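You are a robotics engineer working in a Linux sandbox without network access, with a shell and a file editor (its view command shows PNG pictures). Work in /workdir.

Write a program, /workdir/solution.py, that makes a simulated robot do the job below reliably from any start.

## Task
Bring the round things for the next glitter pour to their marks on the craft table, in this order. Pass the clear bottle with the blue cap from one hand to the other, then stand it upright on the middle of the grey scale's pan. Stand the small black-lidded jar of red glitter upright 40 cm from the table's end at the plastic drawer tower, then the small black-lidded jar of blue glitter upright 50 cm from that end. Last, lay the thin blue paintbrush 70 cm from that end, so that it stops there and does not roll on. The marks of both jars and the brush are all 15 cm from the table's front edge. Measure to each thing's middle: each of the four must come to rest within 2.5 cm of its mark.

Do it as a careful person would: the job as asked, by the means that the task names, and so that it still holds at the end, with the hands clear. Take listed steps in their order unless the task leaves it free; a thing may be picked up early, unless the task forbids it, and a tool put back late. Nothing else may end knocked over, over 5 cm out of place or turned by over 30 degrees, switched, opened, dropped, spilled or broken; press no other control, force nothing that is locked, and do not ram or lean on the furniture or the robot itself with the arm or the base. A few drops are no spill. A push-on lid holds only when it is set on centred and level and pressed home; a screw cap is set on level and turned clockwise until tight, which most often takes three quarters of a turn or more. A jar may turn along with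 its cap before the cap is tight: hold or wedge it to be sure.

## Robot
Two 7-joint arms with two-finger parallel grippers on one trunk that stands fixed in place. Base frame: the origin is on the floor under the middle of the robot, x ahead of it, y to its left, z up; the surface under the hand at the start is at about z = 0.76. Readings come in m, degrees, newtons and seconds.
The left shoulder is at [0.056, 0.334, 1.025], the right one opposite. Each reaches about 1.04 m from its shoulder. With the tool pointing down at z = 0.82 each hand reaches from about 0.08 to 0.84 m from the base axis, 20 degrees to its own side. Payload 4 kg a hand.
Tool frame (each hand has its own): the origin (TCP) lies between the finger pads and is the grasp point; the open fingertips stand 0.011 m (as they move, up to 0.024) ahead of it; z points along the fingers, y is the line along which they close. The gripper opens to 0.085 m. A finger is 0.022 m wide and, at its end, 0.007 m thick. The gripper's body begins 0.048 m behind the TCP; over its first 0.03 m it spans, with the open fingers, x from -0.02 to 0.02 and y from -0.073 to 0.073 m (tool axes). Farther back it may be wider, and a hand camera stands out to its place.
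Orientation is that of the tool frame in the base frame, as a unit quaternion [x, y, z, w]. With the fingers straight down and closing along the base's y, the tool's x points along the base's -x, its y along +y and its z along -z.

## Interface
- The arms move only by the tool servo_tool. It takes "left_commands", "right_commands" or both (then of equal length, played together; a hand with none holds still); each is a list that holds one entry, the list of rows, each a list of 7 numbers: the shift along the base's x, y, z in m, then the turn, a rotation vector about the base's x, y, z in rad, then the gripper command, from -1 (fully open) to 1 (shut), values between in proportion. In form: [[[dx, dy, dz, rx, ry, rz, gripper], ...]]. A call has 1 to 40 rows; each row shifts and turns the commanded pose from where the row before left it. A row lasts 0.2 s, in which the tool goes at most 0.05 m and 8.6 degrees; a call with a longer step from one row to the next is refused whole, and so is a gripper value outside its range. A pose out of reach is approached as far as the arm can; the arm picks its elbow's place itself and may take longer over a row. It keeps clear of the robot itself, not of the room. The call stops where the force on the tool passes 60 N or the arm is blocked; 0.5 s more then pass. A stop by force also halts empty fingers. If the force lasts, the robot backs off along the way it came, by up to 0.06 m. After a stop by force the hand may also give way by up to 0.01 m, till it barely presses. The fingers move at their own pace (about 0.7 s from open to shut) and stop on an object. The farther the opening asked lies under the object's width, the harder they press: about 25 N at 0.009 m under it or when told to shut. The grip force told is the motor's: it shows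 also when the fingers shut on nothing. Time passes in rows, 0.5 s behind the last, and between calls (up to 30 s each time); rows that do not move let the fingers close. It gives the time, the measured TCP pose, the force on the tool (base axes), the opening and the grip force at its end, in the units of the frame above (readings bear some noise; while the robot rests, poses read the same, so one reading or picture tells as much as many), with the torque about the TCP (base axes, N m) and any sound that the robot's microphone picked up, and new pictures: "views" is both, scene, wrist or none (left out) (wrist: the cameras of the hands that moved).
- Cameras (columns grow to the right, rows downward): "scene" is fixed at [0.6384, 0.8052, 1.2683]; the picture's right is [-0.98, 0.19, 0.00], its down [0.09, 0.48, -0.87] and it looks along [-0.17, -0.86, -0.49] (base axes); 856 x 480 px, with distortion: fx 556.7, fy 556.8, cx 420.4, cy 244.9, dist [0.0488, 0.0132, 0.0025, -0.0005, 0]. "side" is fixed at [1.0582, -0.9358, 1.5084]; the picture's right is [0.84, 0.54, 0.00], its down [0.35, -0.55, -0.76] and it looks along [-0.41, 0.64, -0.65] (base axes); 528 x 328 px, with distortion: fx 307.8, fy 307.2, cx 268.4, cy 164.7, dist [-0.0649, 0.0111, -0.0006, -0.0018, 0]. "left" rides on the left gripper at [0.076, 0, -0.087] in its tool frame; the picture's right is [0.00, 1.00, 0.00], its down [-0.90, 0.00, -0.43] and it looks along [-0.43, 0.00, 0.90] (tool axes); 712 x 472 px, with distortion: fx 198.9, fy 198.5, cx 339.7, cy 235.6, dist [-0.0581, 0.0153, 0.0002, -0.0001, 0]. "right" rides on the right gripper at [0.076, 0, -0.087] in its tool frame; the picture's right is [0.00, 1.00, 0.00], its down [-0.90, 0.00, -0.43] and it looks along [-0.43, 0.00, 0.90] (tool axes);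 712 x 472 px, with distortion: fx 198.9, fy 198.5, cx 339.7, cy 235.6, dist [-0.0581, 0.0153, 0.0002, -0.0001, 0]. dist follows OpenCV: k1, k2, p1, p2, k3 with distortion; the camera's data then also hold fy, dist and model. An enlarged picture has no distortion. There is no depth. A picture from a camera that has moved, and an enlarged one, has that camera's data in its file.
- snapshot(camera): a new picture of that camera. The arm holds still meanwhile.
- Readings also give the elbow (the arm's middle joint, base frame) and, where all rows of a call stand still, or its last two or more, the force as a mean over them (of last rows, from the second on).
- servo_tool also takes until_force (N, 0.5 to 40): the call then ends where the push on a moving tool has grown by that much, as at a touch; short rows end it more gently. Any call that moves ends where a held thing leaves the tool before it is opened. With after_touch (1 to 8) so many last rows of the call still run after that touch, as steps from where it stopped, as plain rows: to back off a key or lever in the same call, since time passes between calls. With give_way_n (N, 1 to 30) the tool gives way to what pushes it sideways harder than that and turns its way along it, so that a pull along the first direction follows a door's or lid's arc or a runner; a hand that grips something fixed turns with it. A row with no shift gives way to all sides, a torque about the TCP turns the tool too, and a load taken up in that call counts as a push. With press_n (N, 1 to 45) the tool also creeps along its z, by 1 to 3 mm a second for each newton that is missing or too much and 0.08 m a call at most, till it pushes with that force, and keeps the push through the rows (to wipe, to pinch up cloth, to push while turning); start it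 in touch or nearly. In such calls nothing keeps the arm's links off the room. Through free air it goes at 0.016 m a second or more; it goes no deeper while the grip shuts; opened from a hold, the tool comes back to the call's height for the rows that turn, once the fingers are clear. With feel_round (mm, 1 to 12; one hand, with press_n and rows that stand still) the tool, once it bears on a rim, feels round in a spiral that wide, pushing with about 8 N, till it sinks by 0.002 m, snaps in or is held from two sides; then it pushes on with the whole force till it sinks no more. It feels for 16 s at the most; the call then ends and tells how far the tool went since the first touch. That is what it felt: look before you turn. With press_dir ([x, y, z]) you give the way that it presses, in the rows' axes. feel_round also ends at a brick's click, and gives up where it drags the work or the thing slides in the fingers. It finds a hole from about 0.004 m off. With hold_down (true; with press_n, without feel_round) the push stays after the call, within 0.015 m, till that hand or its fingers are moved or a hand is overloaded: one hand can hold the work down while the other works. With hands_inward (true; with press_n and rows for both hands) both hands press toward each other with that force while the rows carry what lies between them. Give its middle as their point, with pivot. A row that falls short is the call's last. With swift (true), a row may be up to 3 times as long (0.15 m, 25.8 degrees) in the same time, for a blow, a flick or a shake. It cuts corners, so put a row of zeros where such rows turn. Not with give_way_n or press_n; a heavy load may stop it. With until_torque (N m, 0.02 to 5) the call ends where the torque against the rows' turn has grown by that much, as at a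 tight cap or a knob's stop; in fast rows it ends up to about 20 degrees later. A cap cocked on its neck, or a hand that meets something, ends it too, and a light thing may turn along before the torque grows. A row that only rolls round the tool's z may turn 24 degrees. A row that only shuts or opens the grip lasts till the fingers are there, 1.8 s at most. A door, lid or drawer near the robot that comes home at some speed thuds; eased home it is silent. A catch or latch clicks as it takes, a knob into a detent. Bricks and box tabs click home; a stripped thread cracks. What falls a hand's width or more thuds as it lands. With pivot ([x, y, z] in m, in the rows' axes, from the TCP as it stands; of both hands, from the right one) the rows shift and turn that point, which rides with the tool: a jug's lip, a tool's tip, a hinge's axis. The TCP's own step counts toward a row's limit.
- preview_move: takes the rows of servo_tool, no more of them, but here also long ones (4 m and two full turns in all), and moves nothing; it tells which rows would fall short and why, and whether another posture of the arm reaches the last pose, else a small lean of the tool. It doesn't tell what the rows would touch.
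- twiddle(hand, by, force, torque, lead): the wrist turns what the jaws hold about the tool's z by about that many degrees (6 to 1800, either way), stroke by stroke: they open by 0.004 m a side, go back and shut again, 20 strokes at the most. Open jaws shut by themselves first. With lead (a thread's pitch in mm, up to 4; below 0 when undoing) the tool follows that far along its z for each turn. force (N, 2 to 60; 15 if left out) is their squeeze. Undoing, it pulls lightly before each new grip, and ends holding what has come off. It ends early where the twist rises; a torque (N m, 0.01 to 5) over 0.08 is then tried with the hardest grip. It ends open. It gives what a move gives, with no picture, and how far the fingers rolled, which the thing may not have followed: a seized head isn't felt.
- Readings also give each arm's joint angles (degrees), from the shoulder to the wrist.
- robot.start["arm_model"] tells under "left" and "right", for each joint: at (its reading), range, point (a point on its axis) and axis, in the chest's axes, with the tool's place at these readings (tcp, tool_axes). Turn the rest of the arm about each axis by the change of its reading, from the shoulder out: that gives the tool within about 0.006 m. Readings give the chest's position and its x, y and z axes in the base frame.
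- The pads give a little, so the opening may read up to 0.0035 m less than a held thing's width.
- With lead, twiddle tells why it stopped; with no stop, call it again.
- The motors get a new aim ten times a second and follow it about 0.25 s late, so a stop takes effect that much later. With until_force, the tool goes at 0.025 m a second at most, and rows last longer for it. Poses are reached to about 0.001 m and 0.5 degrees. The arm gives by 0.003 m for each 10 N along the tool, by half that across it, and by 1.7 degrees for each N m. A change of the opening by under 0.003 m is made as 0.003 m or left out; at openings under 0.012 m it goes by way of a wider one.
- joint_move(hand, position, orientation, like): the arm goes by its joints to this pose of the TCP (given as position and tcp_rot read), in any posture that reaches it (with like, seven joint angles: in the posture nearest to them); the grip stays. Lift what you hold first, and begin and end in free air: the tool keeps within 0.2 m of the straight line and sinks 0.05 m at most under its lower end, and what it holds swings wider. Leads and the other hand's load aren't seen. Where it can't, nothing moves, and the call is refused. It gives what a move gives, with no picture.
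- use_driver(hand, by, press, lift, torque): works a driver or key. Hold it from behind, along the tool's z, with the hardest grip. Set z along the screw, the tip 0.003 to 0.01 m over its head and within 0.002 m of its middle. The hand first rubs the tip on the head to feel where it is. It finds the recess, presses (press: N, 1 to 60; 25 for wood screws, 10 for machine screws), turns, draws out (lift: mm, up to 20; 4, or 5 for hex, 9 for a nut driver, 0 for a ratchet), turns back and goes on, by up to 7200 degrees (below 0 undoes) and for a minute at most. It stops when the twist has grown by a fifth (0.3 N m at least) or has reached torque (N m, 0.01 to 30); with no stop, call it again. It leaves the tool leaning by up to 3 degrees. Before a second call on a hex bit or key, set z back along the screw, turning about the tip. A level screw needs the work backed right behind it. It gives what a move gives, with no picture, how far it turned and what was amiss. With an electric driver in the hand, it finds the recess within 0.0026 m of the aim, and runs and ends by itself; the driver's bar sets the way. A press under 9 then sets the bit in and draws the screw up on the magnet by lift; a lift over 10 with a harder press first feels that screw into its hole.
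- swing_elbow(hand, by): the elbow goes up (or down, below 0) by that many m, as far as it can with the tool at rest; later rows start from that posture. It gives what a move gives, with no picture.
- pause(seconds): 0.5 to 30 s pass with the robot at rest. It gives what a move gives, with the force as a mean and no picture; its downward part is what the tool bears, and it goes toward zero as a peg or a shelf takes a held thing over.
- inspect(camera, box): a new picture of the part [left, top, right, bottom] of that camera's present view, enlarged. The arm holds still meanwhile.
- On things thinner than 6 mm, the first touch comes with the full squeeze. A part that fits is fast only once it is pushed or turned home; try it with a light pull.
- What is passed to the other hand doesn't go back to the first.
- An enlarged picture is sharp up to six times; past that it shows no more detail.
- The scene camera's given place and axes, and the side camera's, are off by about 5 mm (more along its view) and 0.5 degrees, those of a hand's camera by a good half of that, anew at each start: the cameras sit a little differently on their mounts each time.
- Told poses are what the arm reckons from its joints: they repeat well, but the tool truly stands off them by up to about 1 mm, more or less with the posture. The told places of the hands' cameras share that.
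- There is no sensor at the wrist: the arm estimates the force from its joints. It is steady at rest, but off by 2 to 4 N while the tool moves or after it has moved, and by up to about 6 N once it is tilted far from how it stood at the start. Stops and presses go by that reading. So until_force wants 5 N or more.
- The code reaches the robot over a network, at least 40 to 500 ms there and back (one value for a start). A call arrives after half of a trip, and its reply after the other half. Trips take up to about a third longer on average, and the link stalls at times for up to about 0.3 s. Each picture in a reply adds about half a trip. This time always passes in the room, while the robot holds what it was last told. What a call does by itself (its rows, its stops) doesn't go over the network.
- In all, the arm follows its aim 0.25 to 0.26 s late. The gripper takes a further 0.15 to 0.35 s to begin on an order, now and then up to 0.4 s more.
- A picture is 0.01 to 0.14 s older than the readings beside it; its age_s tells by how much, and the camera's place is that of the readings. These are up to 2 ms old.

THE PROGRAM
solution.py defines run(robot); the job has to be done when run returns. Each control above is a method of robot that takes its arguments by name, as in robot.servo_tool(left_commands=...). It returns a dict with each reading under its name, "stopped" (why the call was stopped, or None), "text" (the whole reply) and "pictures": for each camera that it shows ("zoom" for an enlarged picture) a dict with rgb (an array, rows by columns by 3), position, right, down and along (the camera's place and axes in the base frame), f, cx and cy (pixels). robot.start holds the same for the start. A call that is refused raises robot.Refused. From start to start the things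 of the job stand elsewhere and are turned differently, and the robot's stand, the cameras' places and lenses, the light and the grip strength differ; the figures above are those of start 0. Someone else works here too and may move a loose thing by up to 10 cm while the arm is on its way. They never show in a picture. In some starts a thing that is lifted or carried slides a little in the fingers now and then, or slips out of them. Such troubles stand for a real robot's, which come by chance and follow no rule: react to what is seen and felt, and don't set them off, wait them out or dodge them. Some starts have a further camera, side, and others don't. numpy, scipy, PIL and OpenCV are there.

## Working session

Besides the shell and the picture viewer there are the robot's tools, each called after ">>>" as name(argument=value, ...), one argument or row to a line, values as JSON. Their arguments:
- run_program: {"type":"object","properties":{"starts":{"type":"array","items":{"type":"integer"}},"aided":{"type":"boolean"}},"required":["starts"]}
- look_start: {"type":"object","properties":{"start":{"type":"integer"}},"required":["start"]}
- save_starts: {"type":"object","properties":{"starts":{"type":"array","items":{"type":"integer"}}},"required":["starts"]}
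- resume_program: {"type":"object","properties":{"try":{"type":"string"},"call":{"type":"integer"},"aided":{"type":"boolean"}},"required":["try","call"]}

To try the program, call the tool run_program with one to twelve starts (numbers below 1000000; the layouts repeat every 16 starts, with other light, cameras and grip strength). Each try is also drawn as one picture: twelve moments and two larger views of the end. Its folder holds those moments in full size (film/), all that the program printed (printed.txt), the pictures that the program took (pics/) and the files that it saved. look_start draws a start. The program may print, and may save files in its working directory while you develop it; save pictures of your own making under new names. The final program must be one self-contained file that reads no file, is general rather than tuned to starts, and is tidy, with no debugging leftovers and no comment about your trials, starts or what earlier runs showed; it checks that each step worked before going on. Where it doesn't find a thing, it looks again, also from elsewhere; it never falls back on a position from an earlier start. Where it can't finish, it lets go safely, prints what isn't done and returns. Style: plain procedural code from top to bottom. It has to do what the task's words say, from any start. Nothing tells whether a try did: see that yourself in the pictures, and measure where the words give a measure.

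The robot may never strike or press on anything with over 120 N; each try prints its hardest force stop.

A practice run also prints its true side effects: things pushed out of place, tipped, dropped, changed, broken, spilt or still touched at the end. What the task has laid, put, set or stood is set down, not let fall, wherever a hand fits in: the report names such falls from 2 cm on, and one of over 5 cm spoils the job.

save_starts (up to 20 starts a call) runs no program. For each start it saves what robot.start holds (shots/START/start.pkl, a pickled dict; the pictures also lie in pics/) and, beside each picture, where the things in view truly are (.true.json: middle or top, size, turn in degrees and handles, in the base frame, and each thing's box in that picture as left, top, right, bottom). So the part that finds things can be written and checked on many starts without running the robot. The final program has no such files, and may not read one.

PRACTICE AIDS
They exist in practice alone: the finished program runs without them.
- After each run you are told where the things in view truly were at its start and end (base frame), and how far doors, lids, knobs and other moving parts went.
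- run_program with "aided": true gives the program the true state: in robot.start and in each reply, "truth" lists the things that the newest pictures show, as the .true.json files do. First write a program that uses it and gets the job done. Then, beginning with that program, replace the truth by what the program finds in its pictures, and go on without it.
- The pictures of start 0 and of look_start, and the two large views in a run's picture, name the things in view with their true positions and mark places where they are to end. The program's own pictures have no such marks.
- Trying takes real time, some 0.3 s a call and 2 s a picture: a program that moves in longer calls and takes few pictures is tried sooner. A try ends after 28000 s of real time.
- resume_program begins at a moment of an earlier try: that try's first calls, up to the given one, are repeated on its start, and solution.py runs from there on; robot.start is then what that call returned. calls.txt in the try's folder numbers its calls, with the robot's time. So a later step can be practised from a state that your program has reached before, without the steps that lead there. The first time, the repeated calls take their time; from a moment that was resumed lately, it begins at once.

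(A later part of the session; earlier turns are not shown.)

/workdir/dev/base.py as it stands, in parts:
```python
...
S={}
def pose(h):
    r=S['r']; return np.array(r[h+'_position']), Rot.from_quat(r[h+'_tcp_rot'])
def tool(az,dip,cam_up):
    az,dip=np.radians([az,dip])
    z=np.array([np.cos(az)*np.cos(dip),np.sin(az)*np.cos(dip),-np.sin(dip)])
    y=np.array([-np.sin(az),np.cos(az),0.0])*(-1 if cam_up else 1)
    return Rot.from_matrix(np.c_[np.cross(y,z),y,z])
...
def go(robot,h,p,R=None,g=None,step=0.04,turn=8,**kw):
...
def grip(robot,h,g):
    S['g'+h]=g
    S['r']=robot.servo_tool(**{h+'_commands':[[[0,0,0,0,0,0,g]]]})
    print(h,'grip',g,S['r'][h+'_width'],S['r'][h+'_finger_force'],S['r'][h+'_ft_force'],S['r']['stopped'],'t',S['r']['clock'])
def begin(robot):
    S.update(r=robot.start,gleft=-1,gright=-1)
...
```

View /workdir/v/a.png

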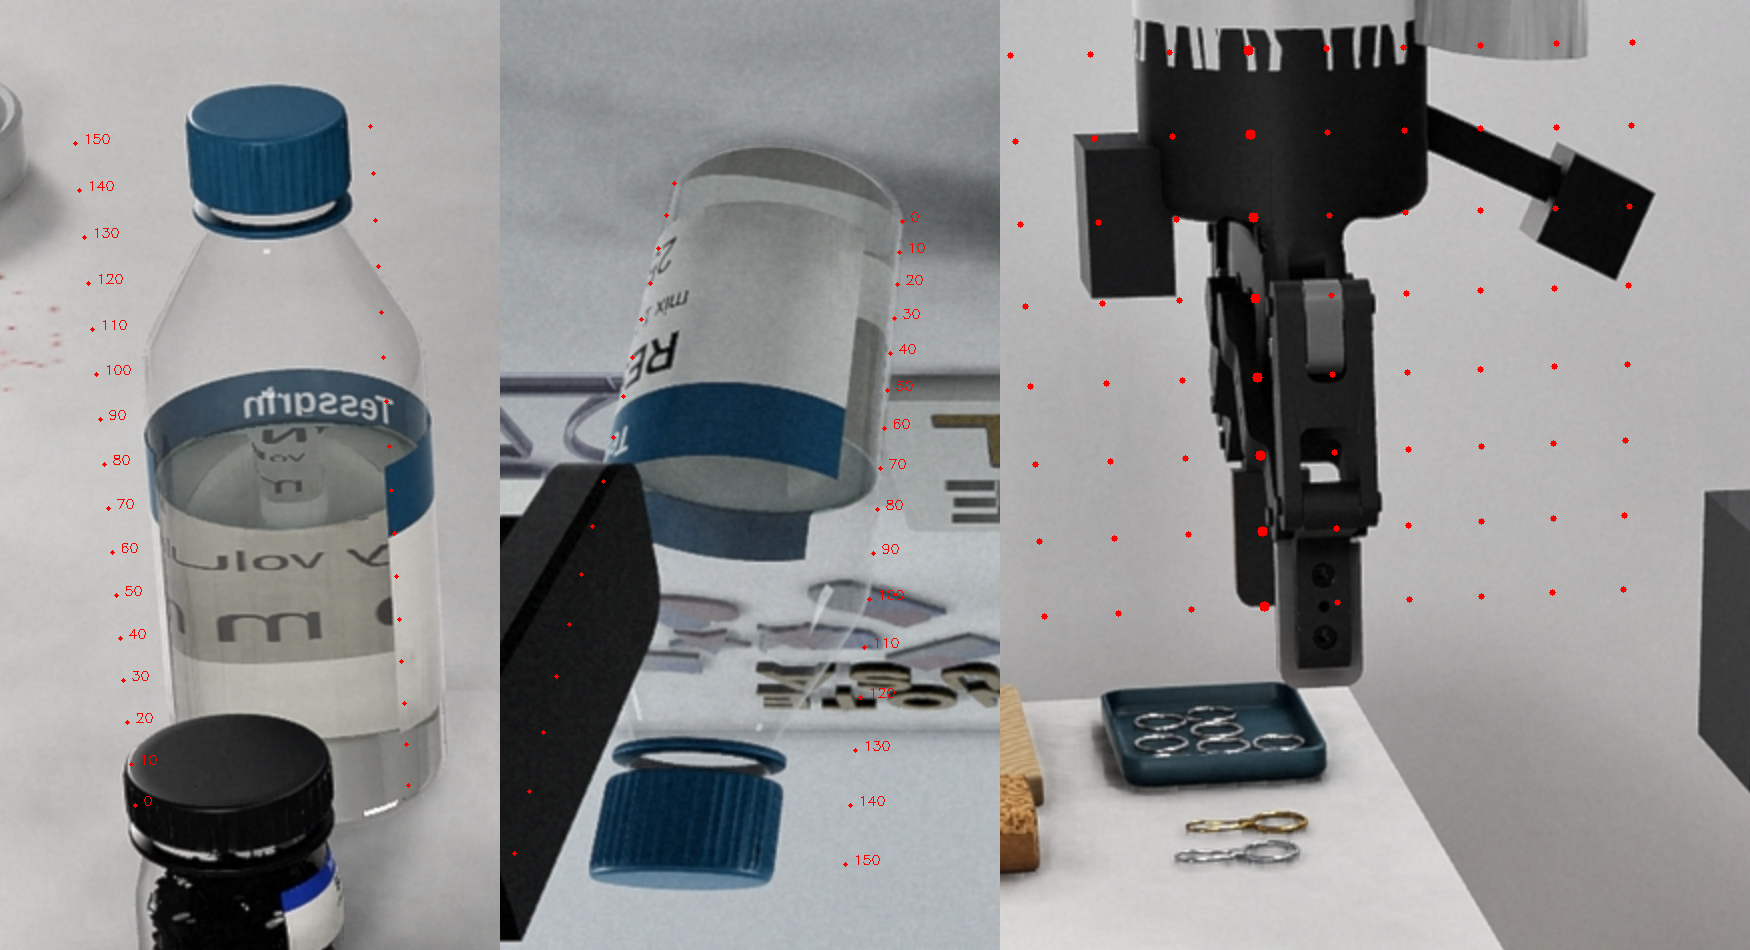

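```bash
cd /workdir; cat dev/base.py > solution.py; cat >> solution.py <<'E'
T={}
def upd(r):
    for t in r.get('truth',[]):
        if t['name']!='lid': T[t['name']]=t
def rel(h,name,tag=''):
    r=S['r']; upd(r)
    ok=any(t['name']==name for t in r.get('truth',[]))
    p,R=pose(h); t=T[name]
    print('  REL',tag,name,ok,t['centre'],'d',np.round(np.array(t['centre'])-p,3),'yaw',t['yaw'],'tilt',t['tilt'],'w',r[h+'_width'],'ff',r[h+'_finger_force'],'F',r[h+'_ft_force'],[l for l in r['text'].split('\n') if 'sound' in l or 'hear' in l or 'left the' in l])
def G(w): return float(1-2*w/0.085)
def carry(robot,h,name,p,R=None,n=3):
    p0,R0=pose(h); R=R0 if R is None else R
    for k in range(1,n+1):
        go(robot,h,p0+(np.array(p)-p0)*k/n,Rot.from_rotvec((R*R0.inv()).as_rotvec()*k/n)*R0,step=0.025,turn=5)
        rel(h,name)
def run(robot):
    begin(robot); upd(robot.start)
    fs=T['table front strip']['top']; front=fs[0]-0.13; end=fs[1]+0.9
    go(robot,'right',[*pose('right')[0][:2],1.05])
    b=np.array(T['resin bottle']['centre'])
    Rr=tool(30,90,False)
    upd(go(robot,'right',[b[0],b[1],1.0],Rr,views='wrist'))
    b2=np.array(T['resin bottle']['centre']); print('MOVED bottle',b2-b); b=b2
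    go(robot,'right',[b[0],b[1],0.96],g=G(0.06))
    upd(go(robot,'right',[b[0],b[1],0.912],step=0.02,views='wrist'))
    b2=np.array(T['resin bottle']['centre']); print('MOVED bottle',b2-b)
    grip(robot,'right',1); rel('right','resin bottle','grasp')
    go(robot,'right',[b[0],b[1],0.947],step=0.012,views='wrist'); rel('right','resin bottle','lift')
    hx,hy=front+0.11,end-0.66
    carry(robot,'right','resin bottle',[hx,b[1],0.947],n=1)
    carry(robot,'right','resin bottle',[hx,hy,0.947],tool(110,90,False))
    az=-70; Rl=tool(az,35,False); u=np.array([np.cos(np.radians(az)),np.sin(np.radians(az)),0])
    b=np.array(T['resin bottle']['centre']); g=b+[0,0,-0.074+0.065]-0.007*u
    go(robot,'left',g-0.1*u+[0,0,0.1],Rl)
    go(robot,'left',g-0.07*u+[0,0,0.02],Rl,views='both'); rel('right','resin bottle','pre')
    go(robot,'left',g,Rl,step=0.02,views='both'); rel('right','resin bottle','in')
    grip(robot,'left',1); rel('left','resin bottle','both')
    grip(robot,'right',G(0.06)); rel('left','resin bottle','released')
    go(robot,'right',pose('right')[0]+[0,0,0.06],step=0.02)
    go(robot,'right',[0.45,-0.25,1.05],tool(60,90,False)); rel('left','resin bottle')
    pan=np.array(T['kitchen scale pan']['top'])
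    az=-15; u=np.array([np.cos(np.radians(az)),np.sin(np.radians(az)),0])
    z=pose('left')[0][2]
    carry(robot,'left','resin bottle',[front+0.17,pan[1]-0.04,z],tool(-55,35,False),n=2)
    carry(robot,'left','resin bottle',[pan[0]-0.007*u[0],pan[1]-0.007*u[1],z],tool(az,35,False))
    go(robot,'left',pose('left')[0]-[0,0,0.03],step=0.005,until_force=6,views='both'); rel('left','resin bottle','down')
    grip(robot,'left',-1); rel('left','resin bottle','open')
    go(robot,'left',pose('left')[0]-0.07*u+[0,0,0.05],step=0.02)
    go(robot,'left',[0.55,0.2,1.02],tool(-20,75,False),views='wrist'); rel('left','resin bottle','away')
    for name,d in(('red glitter jar',0.4),('blue glitter jar',0.5)):
        j=np.array(T[name]['centre']); Rj=tool(-25,75,False)
        upd(go(robot,'left',[j[0]-0.02,j[1]+0.01,0.88],Rj,g=G(0.07),views='wrist'))
        j2=np.array(T[name]['centre']); print('MOVED',name,j2-j); j=j2
        go(robot,'left',[j[0]-0.015,j[1]+0.007,0.85])
        go(robot,'left',[j[0],j[1],0.79],step=0.02)
        grip(robot,'left',1); rel('left',name,'grasp')
        go(robot,'left',[j[0],j[1],0.825],step=0.012,views='wrist'); rel('left',name,'lift')
        carry(robot,'left',name,[front+0.15,j[1]+0.02,0.825],n=1)
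        carry(robot,'left',name,[front+0.15,end-d,0.825])
        go(robot,'left',pose('left')[0]-[0,0,0.025],step=0.012)
        go(robot,'left',pose('left')[0]-[0,0,0.02],step=0.004,until_force=6); rel('left',name,'down')
        grip(robot,'left',G(0.065))
        go(robot,'left',pose('left')[0]+[-0.02,0.01,0.12],views='wrist'); rel('left',name,'away')
    go(robot,'left',[0.45,0.35,1.05])
    name='art brush'; j=np.array(T[name]['centre'])
    upd(go(robot,'right',[j[0],j[1],0.88],tool(90,90,False),g=G(0.035),views='wrist'))
    j2=np.array(T[name]['centre']); print('MOVED',name,j2-j); j=j2
    go(robot,'right',[j[0],j[1],0.82],tool(T[name]['yaw']+180,90,False))
    go(robot,'right',[j[0],j[1],0.786],step=0.012)
    grip(robot,'right',1); rel('right',name,'grasp')
    go(robot,'right',[j[0],j[1],0.815],step=0.012,views='wrist'); rel('right',name,'lift')
    carry(robot,'right',name,[front+0.15,end-0.7,0.815],tool(90,90,False),n=4)
    go(robot,'right',pose('right')[0]-[0,0,0.02],step=0.012)
    go(robot,'right',pose('right')[0]-[0,0,0.015],step=0.003,until_force=6); rel('right',name,'down')
    grip(robot,'right',G(0.015)); rel('right',name,'open')
    grip(robot,'right',G(0.03)); rel('right',name,'open')
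    go(robot,'right',pose('right')[0]+[0,0,0.15],views='wrist'); rel('right',name,'away')
E
```

```text
(no output)
```

>>> run_program(
  starts=[0],
  aided=true,
)

```text
start 0: the program ran to its end; ended at 103 s after 67 calls; force stops 0; side effects: none; picture: runs/003_start0/film.png
truly, at the start (base frame, m): resin bottle middle [0.6, -0.115, 0.834], turned -18.0 degrees; kitchen scale pan top [0.763, 0.27, 0.778], turned -90.0 degrees; red glitter jar middle [0.62, 0.08, 0.784], turned -90.0 degrees; table front strip top [0.49, -0.2, 0.76], turned -90.0 degrees; blue glitter jar middle [0.62, -0.03, 0.784], turned -90.0 degrees; art brush middle [0.506, -0.267, 0.765], turned -90.0 degrees; lid middle [0.6, -0.115, 0.903], turned -18.0 degrees; lid middle [0.57, 0.39, 0.806], turned -90.0 degrees; silver glitter jar middle [0.57, 0.39, 0.784], turned -90.0 degrees; lid middle [0.62, -0.03, 0.806], turned -90.0 degrees; kitchen scale tare button middle [0.659, 0.215, 0.779], slid to -0.0 (shut 0.0, open 0.002); lid middle [0.62, 0.08, 0.806], turned -90.0 degrees; resin l letter middle [0.719, -0.073, 0.766], turned -90.0 degrees; charm mould left edge middle [0.745, -0.168, 0.762], turned to 0.0 degrees (shut 0.0, open 80.0); charm mould middle [0.745, -0.23, 0.764], turned -90.0 degrees; stir stick middle [0.484, 0.532, 0.761], turned -94.0 degrees
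truly, at the end (base frame, m): resin bottle middle [0.762, 0.27, 0.852], turned 93.0 degrees; kitchen scale pan top [0.763, 0.27, 0.778], turned -90.0 degrees; red glitter jar middle [0.511, 0.3, 0.784], turned -90.0 degrees; table front strip top [0.49, -0.2, 0.76], turned -90.0 degrees; blue glitter jar middle [0.51, 0.2, 0.784], turned -90.0 degrees; art brush middle [0.506, -0.267, 0.765], turned -90.0 degrees; lid middle [0.511, 0.3, 0.806], turned -90.0 degrees; lid middle [0.57, 0.39, 0.806], turned -90.0 degrees; resin l letter middle [0.719, -0.073, 0.766], turned -90.0 degrees; lid middle [0.51, 0.2, 0.806], turned -90.0 degrees; silver glitter jar middle [0.57, 0.39, 0.784], turned -90.0 degrees; charm mould left edge middle [0.745, -0.168, 0.762], turned to 0.0 degrees (shut 0.0, open 80.0); charm mould middle [0.745, -0.23, 0.764], turned -90.0 degrees; letter mould right edge middle [0.744, -0.068, 0.765], turned to 0.0 degrees (shut 0.0, open 80.0); round flag charm middle [0.772, -0.188, 0.765], turned -90.0 degrees; charm mould right edge middle [0.745, -0.293, 0.762], turned to -0.0 degrees (shut 0.0, open 80.0)
truly, parts that move: kitchen scale tare button slides from 0 (shut) to 2 (open) mm: -0 at the start, -0 to -0 on the way, -0 at the end; charm mould left edge turns from 0 (shut) to 80 (open) degrees: 0 at the start, 0 to 0 on the way, 0 at the end; letter mould right edge turns from 0 (shut) to 80 (open) degrees: 0 at the start, 0 to 0 on the way, 0 at the end; letter mould left edge turns from 0 (shut) to 80 (open) degrees: 0 at the start, 0 to 0 on the way, 0 at the end; charm mould right edge turns from 0 (shut) to 80 (open) degrees: -0 at the start, -0 to -0 on the way, -0 at the end
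 0.8, 1.0] None t 91.4
  REL grasp art brush True [0.506, -0.267, 0.765] d [ 0.017 -0.006 -0.1  ] yaw -90.0 tilt 0 w 0.0 ff 19.8 F [0.0, 0.8, 1.0] []
right go [ 0.506 -0.267  0.815] err 0.0433 0.6 None j [-26.9, 91.8, -117.2, 103.7, 85.8, 116.8, 175.6] F [0.3, 0.6, -0.3] w 0.0 t 92.4
  REL lift art brush True [0.506, -0.267, 0.765] d [ 0.015 -0.004 -0.091] yaw -90.0 tilt 0 w 0.0 ff 20.0 F [0.3, 0.6, -0.3] []
right go [ 0.496 -0.197  0.845] err 0.0007 0.4 None j [-18.9, 90.4, -113.0, 100.2, 86.7, 112.9, 175.1] F [0.1, 1.2, -1.0] w 0.0 t 93.7
  REL  art brush True [0.506, -0.267, 0.765] d [ 0.011 -0.07  -0.081] yaw -90.0 tilt 0 w 0.0 ff 20.0 F [0.1, 1.2, -1.0] []
right go [ 0.501 -0.132  0.835] err 0.0414 2.8 None j [-14.0, 94.0, -117.2, 98.6, 90.6, 117.5, 175.1] F [-0.7, 0.5, -0.6] w 0.0 t 94.6
  REL  art brush True [0.506, -0.267, 0.765] d [ 0.009 -0.095 -0.077] yaw -90.0 tilt 0 w 0.0 ff 19.5 F [-0.7, 0.5, -0.6] []
right go [ 0.505 -0.066  0.825] err 0.0988 6.8 None j [-13.0, 93.9, -116.6, 97.4, 90.6, 116.9, 175.6] F [-0.9, 0.4, -0.9] w 0.0 t 95.4
  REL  art brush True [0.506, -0.267, 0.765] d [ 0.008 -0.104 -0.075] yaw -90.0 tilt 0 w 0.0 ff 19.6 F [-0.9, 0.4, -0.9] []
right go [0.51  0.    0.815] err 0.1562 10.9 None j [-11.4, 94.4, -117.0, 96.5, 91.4, 117.5, 175.4] F [-1.8, 0.8, -1.0] w 0.0 t 96.2
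  REL  art brush True [0.506, -0.267, 0.765] d [ 0.007 -0.113 -0.074] yaw -90.0 tilt 0 w 0.0 ff 19.5 F [-1.8, 0.8, -1.0] []
right go [ 0.499 -0.154  0.819] err 0.001 0.0 None j [-11.5, 97.1, -116.7, 97.6, 93.9, 117.4, 175.5] F [0.2, -0.3, 0.6] w 0.0 t 97.2
right go [ 0.498 -0.154  0.803] err 0.0024 0.6 None j [-14.2, 93.8, -109.3, 98.2, 91.0, 109.7, 175.4] F [-0.6, 0.6, 1.4] w 0.0 t 99.0
  REL down art brush True [0.506, -0.267, 0.765] d [ 0.008 -0.112 -0.04 ] yaw -90.0 tilt 0 w 0.0 ff 19.6 F [-0.6, 0.6, 1.4] []
right grip 0.6470588235294118 0.0147 0.1 [-0.6, 0.5, 1.4] None t 100.1
  REL open art brush True [0.506, -0.267, 0.765] d [ 0.008 -0.112 -0.04 ] yaw -90.0 tilt 0 w 0.0147 ff 0.1 F [-0.6, 0.5, 1.4] []
right grip 0.2941176470588236 0.03 0.0 [-0.6, 0.5, 1.5] None t 101.3
  REL open art brush True [0.506, -0.267, 0.765] d [ 0.008 -0.112 -0.04 ] yaw -90.0 tilt 0 w 0.03 ff 0.0 F [-0.6, 0.5, 1.5] []
right go [ 0.498 -0.155  0.955] err 0.0252 0.0 None j [-11.8, 81.8, -117.6, 90.5, 80.4, 117.4, 175.6] F [-0.3, 0.6, -1.0] w 0.03 t 102.7
  REL away art brush True [0.506, -0.267, 0.765] d [ 0.01  -0.112 -0.165] yaw -90.0 tilt 0 w 0.03 ff 0.0 F [-0.3, 0.6, -1.0] []
```

```bash
cd /workdir; cut -c1-190 runs/003_start0/printed.txt | head -95
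```

```text
right go [ 0.507 -0.194  1.05 ] err 0.0005 0.0 None j [-13.9, 30.3, -52.2, 77.0, 23.7, 83.8, 143.1] F [-0.5, 0.8, -0.3] w 0.0852 t 1.3
right go [ 0.6   -0.115  1.   ] err 0.0007 0.2 None j [1.2, 48.2, -52.4, 56.2, 36.3, 89.4, 167.7] F [-0.5, 1.3, -0.7] w 0.0852 t 3.5
MOVED bottle [0. 0. 0.]
right go [ 0.6   -0.115  0.96 ] err 0.001 0.0 None j [0.2, 49.8, -51.6, 61.7, 37.2, 83.4, 165.9] F [-0.8, 1.1, -0.7] w 0.0603 t 5.8
right go [ 0.6   -0.115  0.912] err 0.0005 0.2 None j [-0.4, 52.2, -50.3, 66.5, 38.7, 77.2, 164.1] F [-0.5, 1.0, 0.1] w 0.0603 t 6.9
MOVED bottle [0. 0. 0.]
right grip 1 0.0309 24.6 [-0.9, -0.7, -0.9] None t 8.9
  REL grasp resin bottle True [0.6, -0.115, 0.834] d [ 0.     0.    -0.078] yaw -18.0 tilt 0 w 0.0309 ff 24.6 F [-0.9, -0.7, -0.9] []
right go [ 0.6   -0.115  0.947] err 0.0001 0.1 None j [0.0, 50.3, -51.1, 63.1, 37.3, 81.7, 165.5] F [-1.0, 1.4, -3.6] w 0.0309 t 10.1
  REL lift resin bottle True [0.6, -0.115, 0.869] d [ 0.     0.    -0.078] yaw -18.0 tilt 0 w 0.0309 ff 24.8 F [-1.0, 1.4, -3.6] []
right go [ 0.47  -0.115  0.947] err 0.0013 0.1 None j [-6.0, 37.1, -55.8, 90.8, 32.4, 69.3, 153.9] F [0.0, 0.9, -3.6] w 0.0309 t 11.9
  REL  resin bottle True [0.469, -0.116, 0.869] d [ 0.    -0.    -0.078] yaw -18.0 tilt 0 w 0.0309 ff 24.7 F [0.0, 0.9, -3.6] []
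right go [ 0.469 -0.064  0.947] err 0.0013 0.4 None j [-1.0, 44.2, -63.1, 84.7, 39.7, 75.7, 171.3] F [-0.2, 0.6, -3.0] w 0.0309 t 13.7
  REL  resin bottle True [0.47, -0.064, 0.869] d [-0.    -0.001 -0.078] yaw 9.0 tilt 0 w 0.0309 ff 25.2 F [-0.2, 0.6, -3.0] []
right go [ 0.47  -0.012  0.947] err 0.0004 0.2 None j [4.9, 72.9, -105.3, 78.6, 75.8, 107.7, 175.2] F [-0.7, -0.1, -2.1] w 0.0309 t 15.6
  REL  resin bottle True [0.47, -0.012, 0.868] d [ 0.    -0.    -0.079] yaw 35.0 tilt 0 w 0.0309 ff 24.8 F [-0.7, -0.1, -2.1] []
right go [0.47  0.04  0.947] err 0.0477 24.6 None j [8.4, 79.8, -116.4, 78.4, 84.9, 117.5, 175.0] F [0.4, -0.1, -3.1] w 0.0309 t 16.6
  REL  resin bottle True [0.469, -0.008, 0.869] d [-0.    -0.    -0.078] yaw 37.0 tilt 0 w 0.0309 ff 24.5 F [0.4, -0.1, -3.1] []
left go [0.432 0.093 0.96 ] err 0.0004 0.2 None j [-51.5, 58.3, -87.5, 131.6, 83.2, 13.6, 161.0] F [1.4, 0.8, -0.4] w 0.0852 t 19.6
left go [0.443 0.064 0.88 ] err 0.001 0.2 None j [-41.7, 77.1, -83.3, 133.0, 121.4, 27.9, 135.0] F [0.9, 0.3, 0.4] w 0.0852 t 21.2
  REL pre resin bottle True [0.469, -0.008, 0.868] d [-0.    -0.    -0.079] yaw 38.0 tilt 0 w 0.0309 ff 24.8 F [-0.4, 0.0, -2.3] []
left go [ 0.467 -0.001  0.86 ] err 0.0011 0.3 None j [-29.6, 83.3, -83.8, 127.1, 128.2, 35.8, 130.0] F [0.5, 0.1, -0.2] w 0.0852 t 22.7
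  REL in resin bottle True [0.469, -0.007, 0.868] d [-0.     0.001 -0.079] yaw 38.0 tilt 0 w 0.0309 ff 24.7 F [-0.5, -0.1, -2.6] []
left grip 1 0.0564 24.7 [1.0, 0.2, -0.1] None t 24.7
  REL both resin bottle True [0.469, -0.008, 0.868] d [ 0.003 -0.007  0.007] yaw 38.0 tilt 0 w 0.0564 ff 24.7 F [1.0, 0.2, -0.1] []
right grip -0.4117647058823528 0.06 0.0 [-0.7, 1.1, -1.1] None t 25.9
  REL released resin bottle True [0.469, -0.008, 0.868] d [ 0.003 -0.007  0.008] yaw 38.0 tilt 0 w 0.0564 ff 25.0 F [1.3, -0.4, 0.0] []
right go [ 0.469 -0.008  1.007] err 0.0411 0.5 None j [8.8, 77.6, -116.5, 76.6, 83.2, 118.2, 175.4] F [-1.4, 0.7, -1.1] w 0.06 t 26.9
right go [ 0.45 -0.25  1.05] err 0.0021 0.5 None j [-31.8, 59.2, -114.1, 90.0, 57.2, 110.2, 169.0] F [-0.1, 1.2, 0.6] w 0.06 t 28.9
  REL  resin bottle True [0.469, -0.008, 0.868] d [ 0.003 -0.007  0.008] yaw 38.0 tilt 0 w 0.0564 ff 24.6 F [1.0, -0.3, 1.0] []
left go [0.498 0.114 0.86 ] err 0.0002 0.2 None j [-47.4, 79.1, -80.1, 129.2, 122.8, 26.3, 137.2] F [1.4, 0.4, -0.5] w 0.0564 t 30.4
  REL  resin bottle True [0.501, 0.108, 0.868] d [ 0.003 -0.007  0.008] yaw 45.0 tilt 0 w 0.0564 ff 24.9 F [1.4, 0.4, -0.5] []
left go [0.53 0.23 0.86] err 0.0011 0.2 None j [-60.4, 67.2, -67.3, 125.3, 113.6, 4.6, 147.2] F [0.4, -0.8, 0.2] w 0.0564 t 32.8
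  REL  resin bottle True [0.534, 0.223, 0.868] d [ 0.004 -0.006  0.008] yaw 53.0 tilt 1 w 0.0564 ff 24.4 F [0.4, -0.8, 0.2] []
left go [0.606 0.243 0.86 ] err 0.001 0.3 None j [-57.4, 79.6, -80.3, 120.8, 122.4, 28.3, 134.6] F [0.4, 0.7, 1.3] w 0.0564 t 34.1
  REL  resin bottle True [0.611, 0.239, 0.869] d [ 0.005 -0.004  0.008] yaw 66.0 tilt 1 w 0.0564 ff 24.4 F [0.4, 0.7, 1.3] []
left go [0.681 0.258 0.86 ] err 0.0007 0.4 None j [-50.4, 84.3, -83.8, 114.5, 132.8, 41.9, 121.1] F [1.0, 0.5, 0.3] w 0.0564 t 36.3
  REL  resin bottle True [0.687, 0.255, 0.867] d [ 0.006 -0.003  0.007] yaw 79.0 tilt 1 w 0.0564 ff 24.4 F [1.0, 0.5, 0.3] []
left go [0.756 0.272 0.86 ] err 0.0004 0.5 None j [-41.4, 85.4, -85.3, 103.9, 135.4, 52.4, 113.3] F [1.6, 0.5, -0.7] w 0.0564 t 37.7
  REL  resin bottle True [0.763, 0.27, 0.868] d [ 0.007 -0.002  0.008] yaw 93.0 tilt 1 w 0.0564 ff 25.0 F [1.6, 0.5, -0.7] []
left go [0.756 0.272 0.83 ] err 0.0138 0.6 stopped in row 6 (left hand): the force on the tool changed by as much as was asked; the commanded pose now lies on the row's line, as far along as
  REL down resin bottle True [0.763, 0.27, 0.852] d [ 0.007 -0.002  0.008] yaw 93.0 tilt 0 w 0.0564 ff 24.8 F [0.6, 0.3, 0.7] []
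left grip -1 0.0849 0.1 [0.7, 0.0, 0.8] None t 41.0
  REL open resin bottle True [0.762, 0.27, 0.852] d [ 0.007 -0.003  0.008] yaw 93.0 tilt 0 w 0.0849 ff 0.1 F [0.7, 0.0, 0.8] []
left go [0.688 0.291 0.894] err 0.0013 0.0 None j [-48.2, 80.9, -88.0, 116.6, 134.1, 56.6, 108.6] F [1.3, 0.6, 0.0] w 0.0849 t 43.4
left go [0.55 0.2  1.02] err 0.0005 0.2 None j [-29.3, 57.4, -102.3, 90.0, 67.8, 90.1, 133.5] F [0.2, 0.5, 0.2] w 0.0849 t 45.4
  REL away resin bottle True [0.762, 0.27, 0.852] d [ 0.212  0.07  -0.168] yaw 93.0 tilt 0 w 0.0849 ff 0.0 F [0.2, 0.5, 0.2] []
left go [0.6  0.09 0.88] err 0.0007 0.2 None j [-12.5, 70.1, -88.5, 86.4, 81.3, 80.1, 130.3] F [-0.7, -1.2, -0.8] w 0.0699 t 47.8
MOVED red glitter jar [0. 0. 0.]
left go [0.605 0.087 0.85 ] err 0.0005 0.0 None j [-11.9, 72.3, -85.9, 86.7, 83.4, 77.5, 129.6] F [-0.6, 0.1, -0.5] w 0.0699 t 49.4
left go [0.62 0.08 0.79] err 0.0017 0.1 None j [-10.2, 77.8, -82.1, 85.6, 88.6, 73.6, 128.8] F [-0.4, -0.1, -0.6] w 0.0699 t 50.8
left grip 1 0.0393 24.8 [0.0, 0.1, -0.2] None t 52.7
  REL grasp red glitter jar True [0.62, 0.079, 0.785] d [ 0.    -0.001 -0.005] yaw -90.0 tilt 0 w 0.0393 ff 24.8 F [0.0, 0.1, -0.2] []
left go [0.62  0.08  0.825] err 0.0008 0.1 None j [-10.4, 75.0, -84.4, 84.2, 85.7, 76.3, 130.6] F [0.0, 0.0, 0.1] w 0.0393 t 54.0
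  REL lift red glitter jar True [0.62, 0.08, 0.82] d [ 0.001 -0.001 -0.005] yaw -90.0 tilt 0 w 0.0393 ff 24.6 F [0.0, 0.0, 0.1] []
left go [0.51  0.1   0.825] err 0.0008 0.0 None j [-15.3, 71.2, -86.3, 106.9, 86.8, 75.2, 112.4] F [-0.5, 0.0, -0.1] w 0.0393 t 55.6
  REL  red glitter jar True [0.511, 0.1, 0.82] d [ 0.    -0.    -0.005] yaw -90.0 tilt 0 w 0.0393 ff 24.4 F [-0.5, 0.0, -0.1] []
left go [0.51  0.167 0.825] err 0.0007 0.2 None j [-25.5, 71.3, -88.0, 112.0, 86.5, 74.1, 117.2] F [-0.5, -0.4, -0.6] w 0.0393 t 56.8
  REL  red glitter jar True [0.511, 0.166, 0.82] d [ 0.001 -0.001 -0.005] yaw -90.0 tilt 0 w 0.0393 ff 24.4 F [-0.5, -0.4, -0.6] []
left go [0.51  0.233 0.825] err 0.0006 0.1 None j [-35.8, 72.1, -89.6, 114.9, 85.9, 73.5, 124.5] F [0.4, -0.3, -0.3] w 0.0393 t 58.0
  REL  red glitter jar True [0.511, 0.233, 0.82] d [ 0.001  0.    -0.005] yaw -90.0 tilt 0 w 0.0393 ff 24.1 F [0.4, -0.3, -0.3] []
left go [0.51  0.3   0.825] err 0.0007 0.3 None j [-46.2, 73.1, -91.2, 116.6, 85.6, 73.0, 133.0] F [0.1, -0.4, 0.2] w 0.0393 t 59.2
  REL  red glitter jar True [0.51, 0.299, 0.82] d [ 0.001 -0.001 -0.005] yaw -90.0 tilt 1 w 0.0393 ff 24.6 F [0.1, -0.4, 0.2] []
left go [0.509 0.3   0.8  ] err 0.0011 0.1 None j [-45.7, 75.1, -88.1, 117.5, 89.1, 71.4, 131.6] F [0.0, -0.1, -0.9] w 0.0393 t 60.4
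left go [0.51 0.3  0.78] err 0.0092 0.0 stopped in row 6 (left hand): the force on the tool changed by as much as was asked; the commanded pose now lies on the row's line, as far along as th
  REL down red glitter jar True [0.511, 0.3, 0.784] d [ 0.001 -0.    -0.005] yaw -90.0 tilt 1 w 0.0393 ff 24.6 F [-0.3, -0.6, 0.1] []
left grip -0.5294117647058822 0.0651 0.1 [-0.2, -0.8, -0.5] None t 63.5
left go [0.49  0.31  0.909] err 0.0002 0.2 None j [-50.8, 64.7, -100.5, 114.3, 73.1, 77.2, 138.1] F [2.5, 0.6, -0.4] w 0.0651 t 64.9
  REL away red glitter jar True [0.511, 0.3, 0.784] d [ 0.021 -0.01  -0.125] yaw -90.0 tilt 0 w 0.0651 ff 0.1 F [2.5, 0.6, -0.4] []
left go [ 0.6  -0.02  0.88] err 0.001 0.6 None j [3.4, 69.4, -82.4, 73.4, 79.4, 79.7, 128.4] F [-0.8, 0.6, -0.2] w 0.0699 t 67.3
MOVED blue glitter jar [0. 0. 0.]
left go [ 0.605 -0.023  0.85 ] err 0.0012 0.3 None j [3.7, 71.4, -80.3, 73.9, 81.0, 76.9, 127.8] F [0.3, 0.8, 0.0] w 0.0699 t 68.3
left go [ 0.62 -0.03  0.79] err 0.0008 0.0 None j [4.9, 76.8, -76.9, 72.2, 84.9, 72.4, 127.8] F [1.1, -0.8, 1.0] w 0.0699 t 69.7
left grip 1 0.0393 24.4 [1.0, -1.0, 0.5] None t 71.6
  REL grasp blue glitter jar True [0.62, -0.03, 0.784] d [-0.001 -0.    -0.005] yaw -90.0 tilt 0 w 0.0393 ff 24.4 F [1.0, -1.0, 0.5] []
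left go [ 0.62  -0.03   0.825] err 0.0006 0.0 None j [4.9, 74.2, -78.9, 71.1, 82.7, 75.3, 129.1] F [0.8, 0.1, -1.4] w 0.0393 t 72.8
  REL lift blue glitter jar True [0.619, -0.03, 0.82] d [-0.001  0.    -0.005] yaw -90.0 tilt 0 w 0.0393 ff 24.8 F [0.8, 0.1, -1.4] []
left go [ 0.51  -0.01   0.825] err 0.0003 0.0 None j [1.0, 69.8, -80.5, 94.7, 84.4, 73.9, 109.3] F [0.6, 0.5, 0.2] w 0.0393 t 74.5
  REL  blue glitter jar True [0.509, -0.01, 0.82] d [-0.001 -0.    -0.005] yaw -90.0 tilt 0 w 0.0393 ff 25.2 F [0.6, 0.5, 0.2] []
left go [0.51  0.06  0.825] err 0.001 0.1 None j [-9.2, 68.7, -82.1, 103.2, 84.7, 72.0, 110.6] F [1.9, -0.3, -1.0] w 0.0393 t 75.7
  REL  blue glitter jar True [0.509, 0.06, 0.819] d [-0.     0.    -0.006] yaw -90.0 tilt 0 w 0.0393 ff 24.4 F [1.9, -0.3, -1.0] []
left go [0.51  0.13  0.825] err 0.0009 0.1 None j [-20.0, 68.4, -83.9, 109.4, 84.8, 70.6, 114.8] F [-1.0, -0.2, -0.4] w 0.0393 t 76.9
  REL  blue glitter jar True [0.51, 0.131, 0.819] d [-0.001  0.001 -0.006] yaw -90.0 tilt 0 w 0.0393 ff 24.6 F [-1.0, -0.2, -0.4] []
left go [0.51  0.2   0.825] err 0.0006 0.3 None j [-30.5, 68.5, -85.7, 113.7, 84.6, 69.8, 120.9] F [0.7, -0.6, -0.4] w 0.0393 t 78.1
  REL  blue glitter jar True [0.51, 0.2, 0.819] d [-0.     0.001 -0.006] yaw -90.0 tilt 0 w 0.0393 ff 24.9 F [0.7, -0.6, -0.4] []
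left go [0.51  0.199 0.8  ] err 0.0004 0.1 None j [-29.9, 70.4, -82.7, 114.8, 88.1, 68.0, 119.0] F [0.3, -0.8, 0.1] w 0.0393 t 79.3
left go [0.51 0.2  0.78] err 0.0097 0.2 stopped in row 5 (left hand): the force on the tool changed by as much as was asked; the commanded pose now lies on the row's line, as far along as th
  REL down blue glitter jar True [0.51, 0.2, 0.784] d [-0.001 -0.    -0.006] yaw -90.0 tilt 0 w 0.0393 ff 24.3 F [0.8, 0.2, 1.3] []
left grip -0.5294117647058822 0.0651 0.0 [0.6, 0.0, 1.1] None t 82.3
left go [0.49 0.21 0.91] err 0.0007 0.2 None j [-35.2, 59.8, -94.8, 112.2, 72.3, 73.9, 126.1] F [-0.4, -0.9, -0.5] w 0.0651 t 83.7
  REL away blue glitter jar True [0.51, 0.2, 0.784] d [ 0.02  -0.01  -0.126] yaw -90.0 tilt 0 w 0.0651 ff 0.1 F [-0.4, -0.9, -0.5] []
left go [0.45 0.35 1.05] err 0.0007 0.1 None j [-61.3, 55.2, -117.4, 103.2, 56.2, 90.9, 150.0] F [0.1, -0.4, -0.2] w 0.0651 t 85.6
right go [ 0.506 -0.267  0.88 ] err 0.1021 17.2 None j [-26.9, 75.6, -120.4, 95.8, 70.7, 117.5, 175.3] F [-1.0, 0.6, 0.4] w 0.0351 t 86.8
MOVED art brush [0. 0. 0.]
right go [ 0.506 -0.267  0.82 ] err 0.1499 16.6 None j [-26.7, 77.0, -120.3, 97.0, 71.8, 117.5, 175.1] F [-0.6, 1.0, 0.2] w 0.0351 t 87.7
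```

View /workdir/runs/003_start0/film.png

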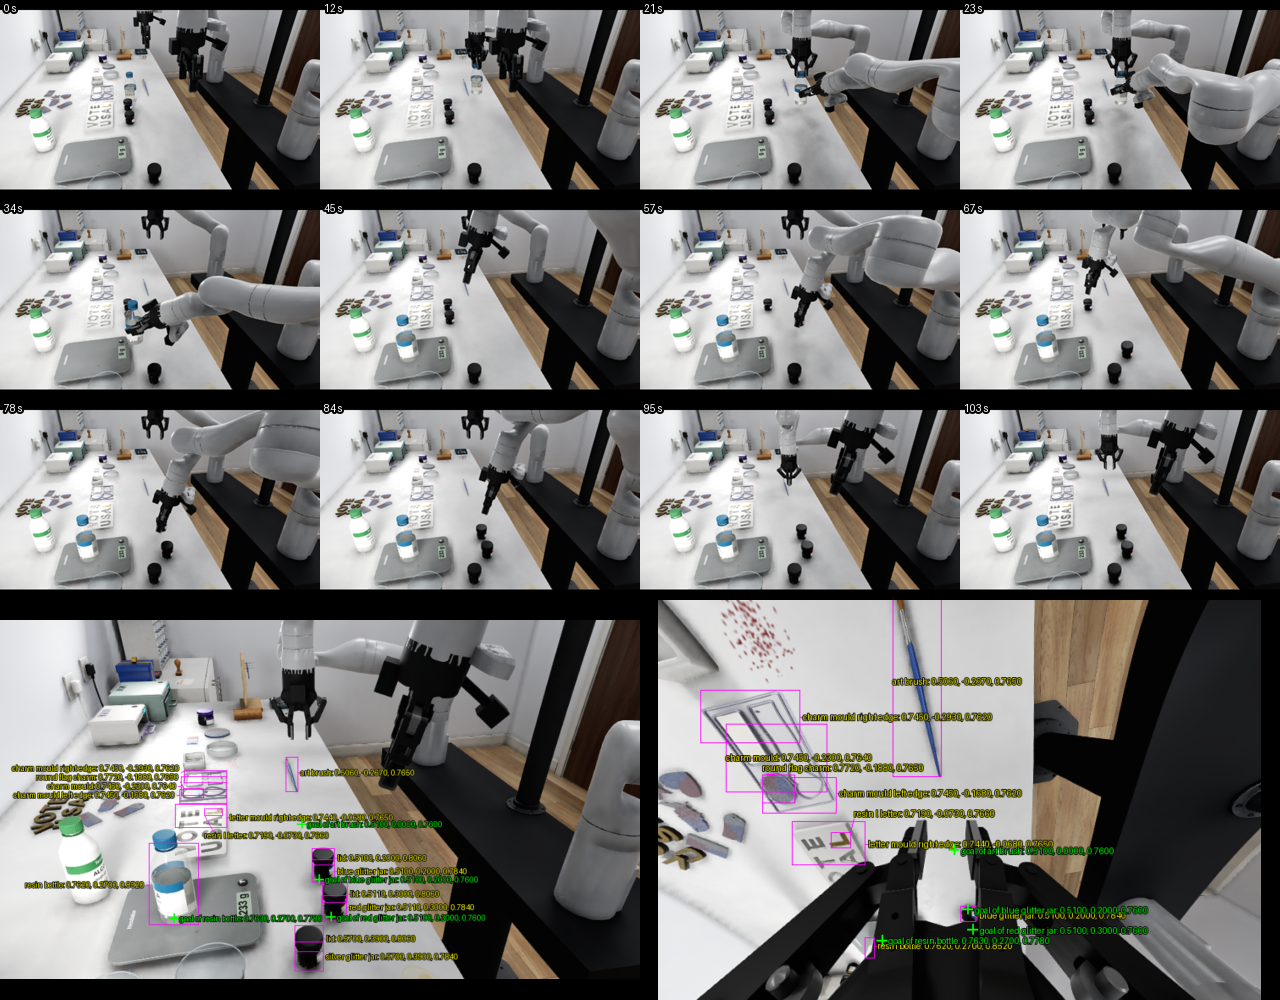

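```bash
cd /workdir; sed -i "s/Rr=tool(30,90,False)/Rr=tool(-70,90,False)/; s/tool(110,90,False)/Rr/; s/tool(60,90,False)/Rr/; s/tool(90,90,False)/tool(-90,90,False)/g; s/tool(T\[name\]\['yaw'\]+180,90,False)/tool(T[name]['yaw'],90,False)/" solution.py; grep -n "tool(" solution.py | cut -c1-150
```

```text
6:def tool(az,dip,cam_up):
21:        S['r']=robot.servo_tool(**{h+'_commands':[rows[i:i+40]]},**kw)
27:    S['r']=robot.servo_tool(**{h+'_commands':[[[0,0,0,0,0,0,g]]]})
67:    Rr=tool(-70,90,False)
78:    az=-70; Rl=tool(az,35,False); u=np.array([np.cos(np.radians(az)),np.sin(np.radians(az)),0])
90:    carry(robot,'left','resin bottle',[front+0.17,pan[1]-0.04,z],tool(-55,35,False),n=2)
91:    carry(robot,'left','resin bottle',[pan[0]-0.007*u[0],pan[1]-0.007*u[1],z],tool(az,35,False))
95:    go(robot,'left',[0.55,0.2,1.02],tool(-20,75,False),views='wrist'); rel('left','resin bottle','away')
97:        j=np.array(T[name]['centre']); Rj=tool(-25,75,False)
112:    upd(go(robot,'right',[j[0],j[1],0.88],tool(-90,90,False),g=G(0.035),views='wrist'))
114:    go(robot,'right',[j[0],j[1],0.82],tool(T[name]['yaw'],90,False))
118:    carry(robot,'right',name,[front+0.15,end-0.7,0.815],tool(-90,90,False),n=4)
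```

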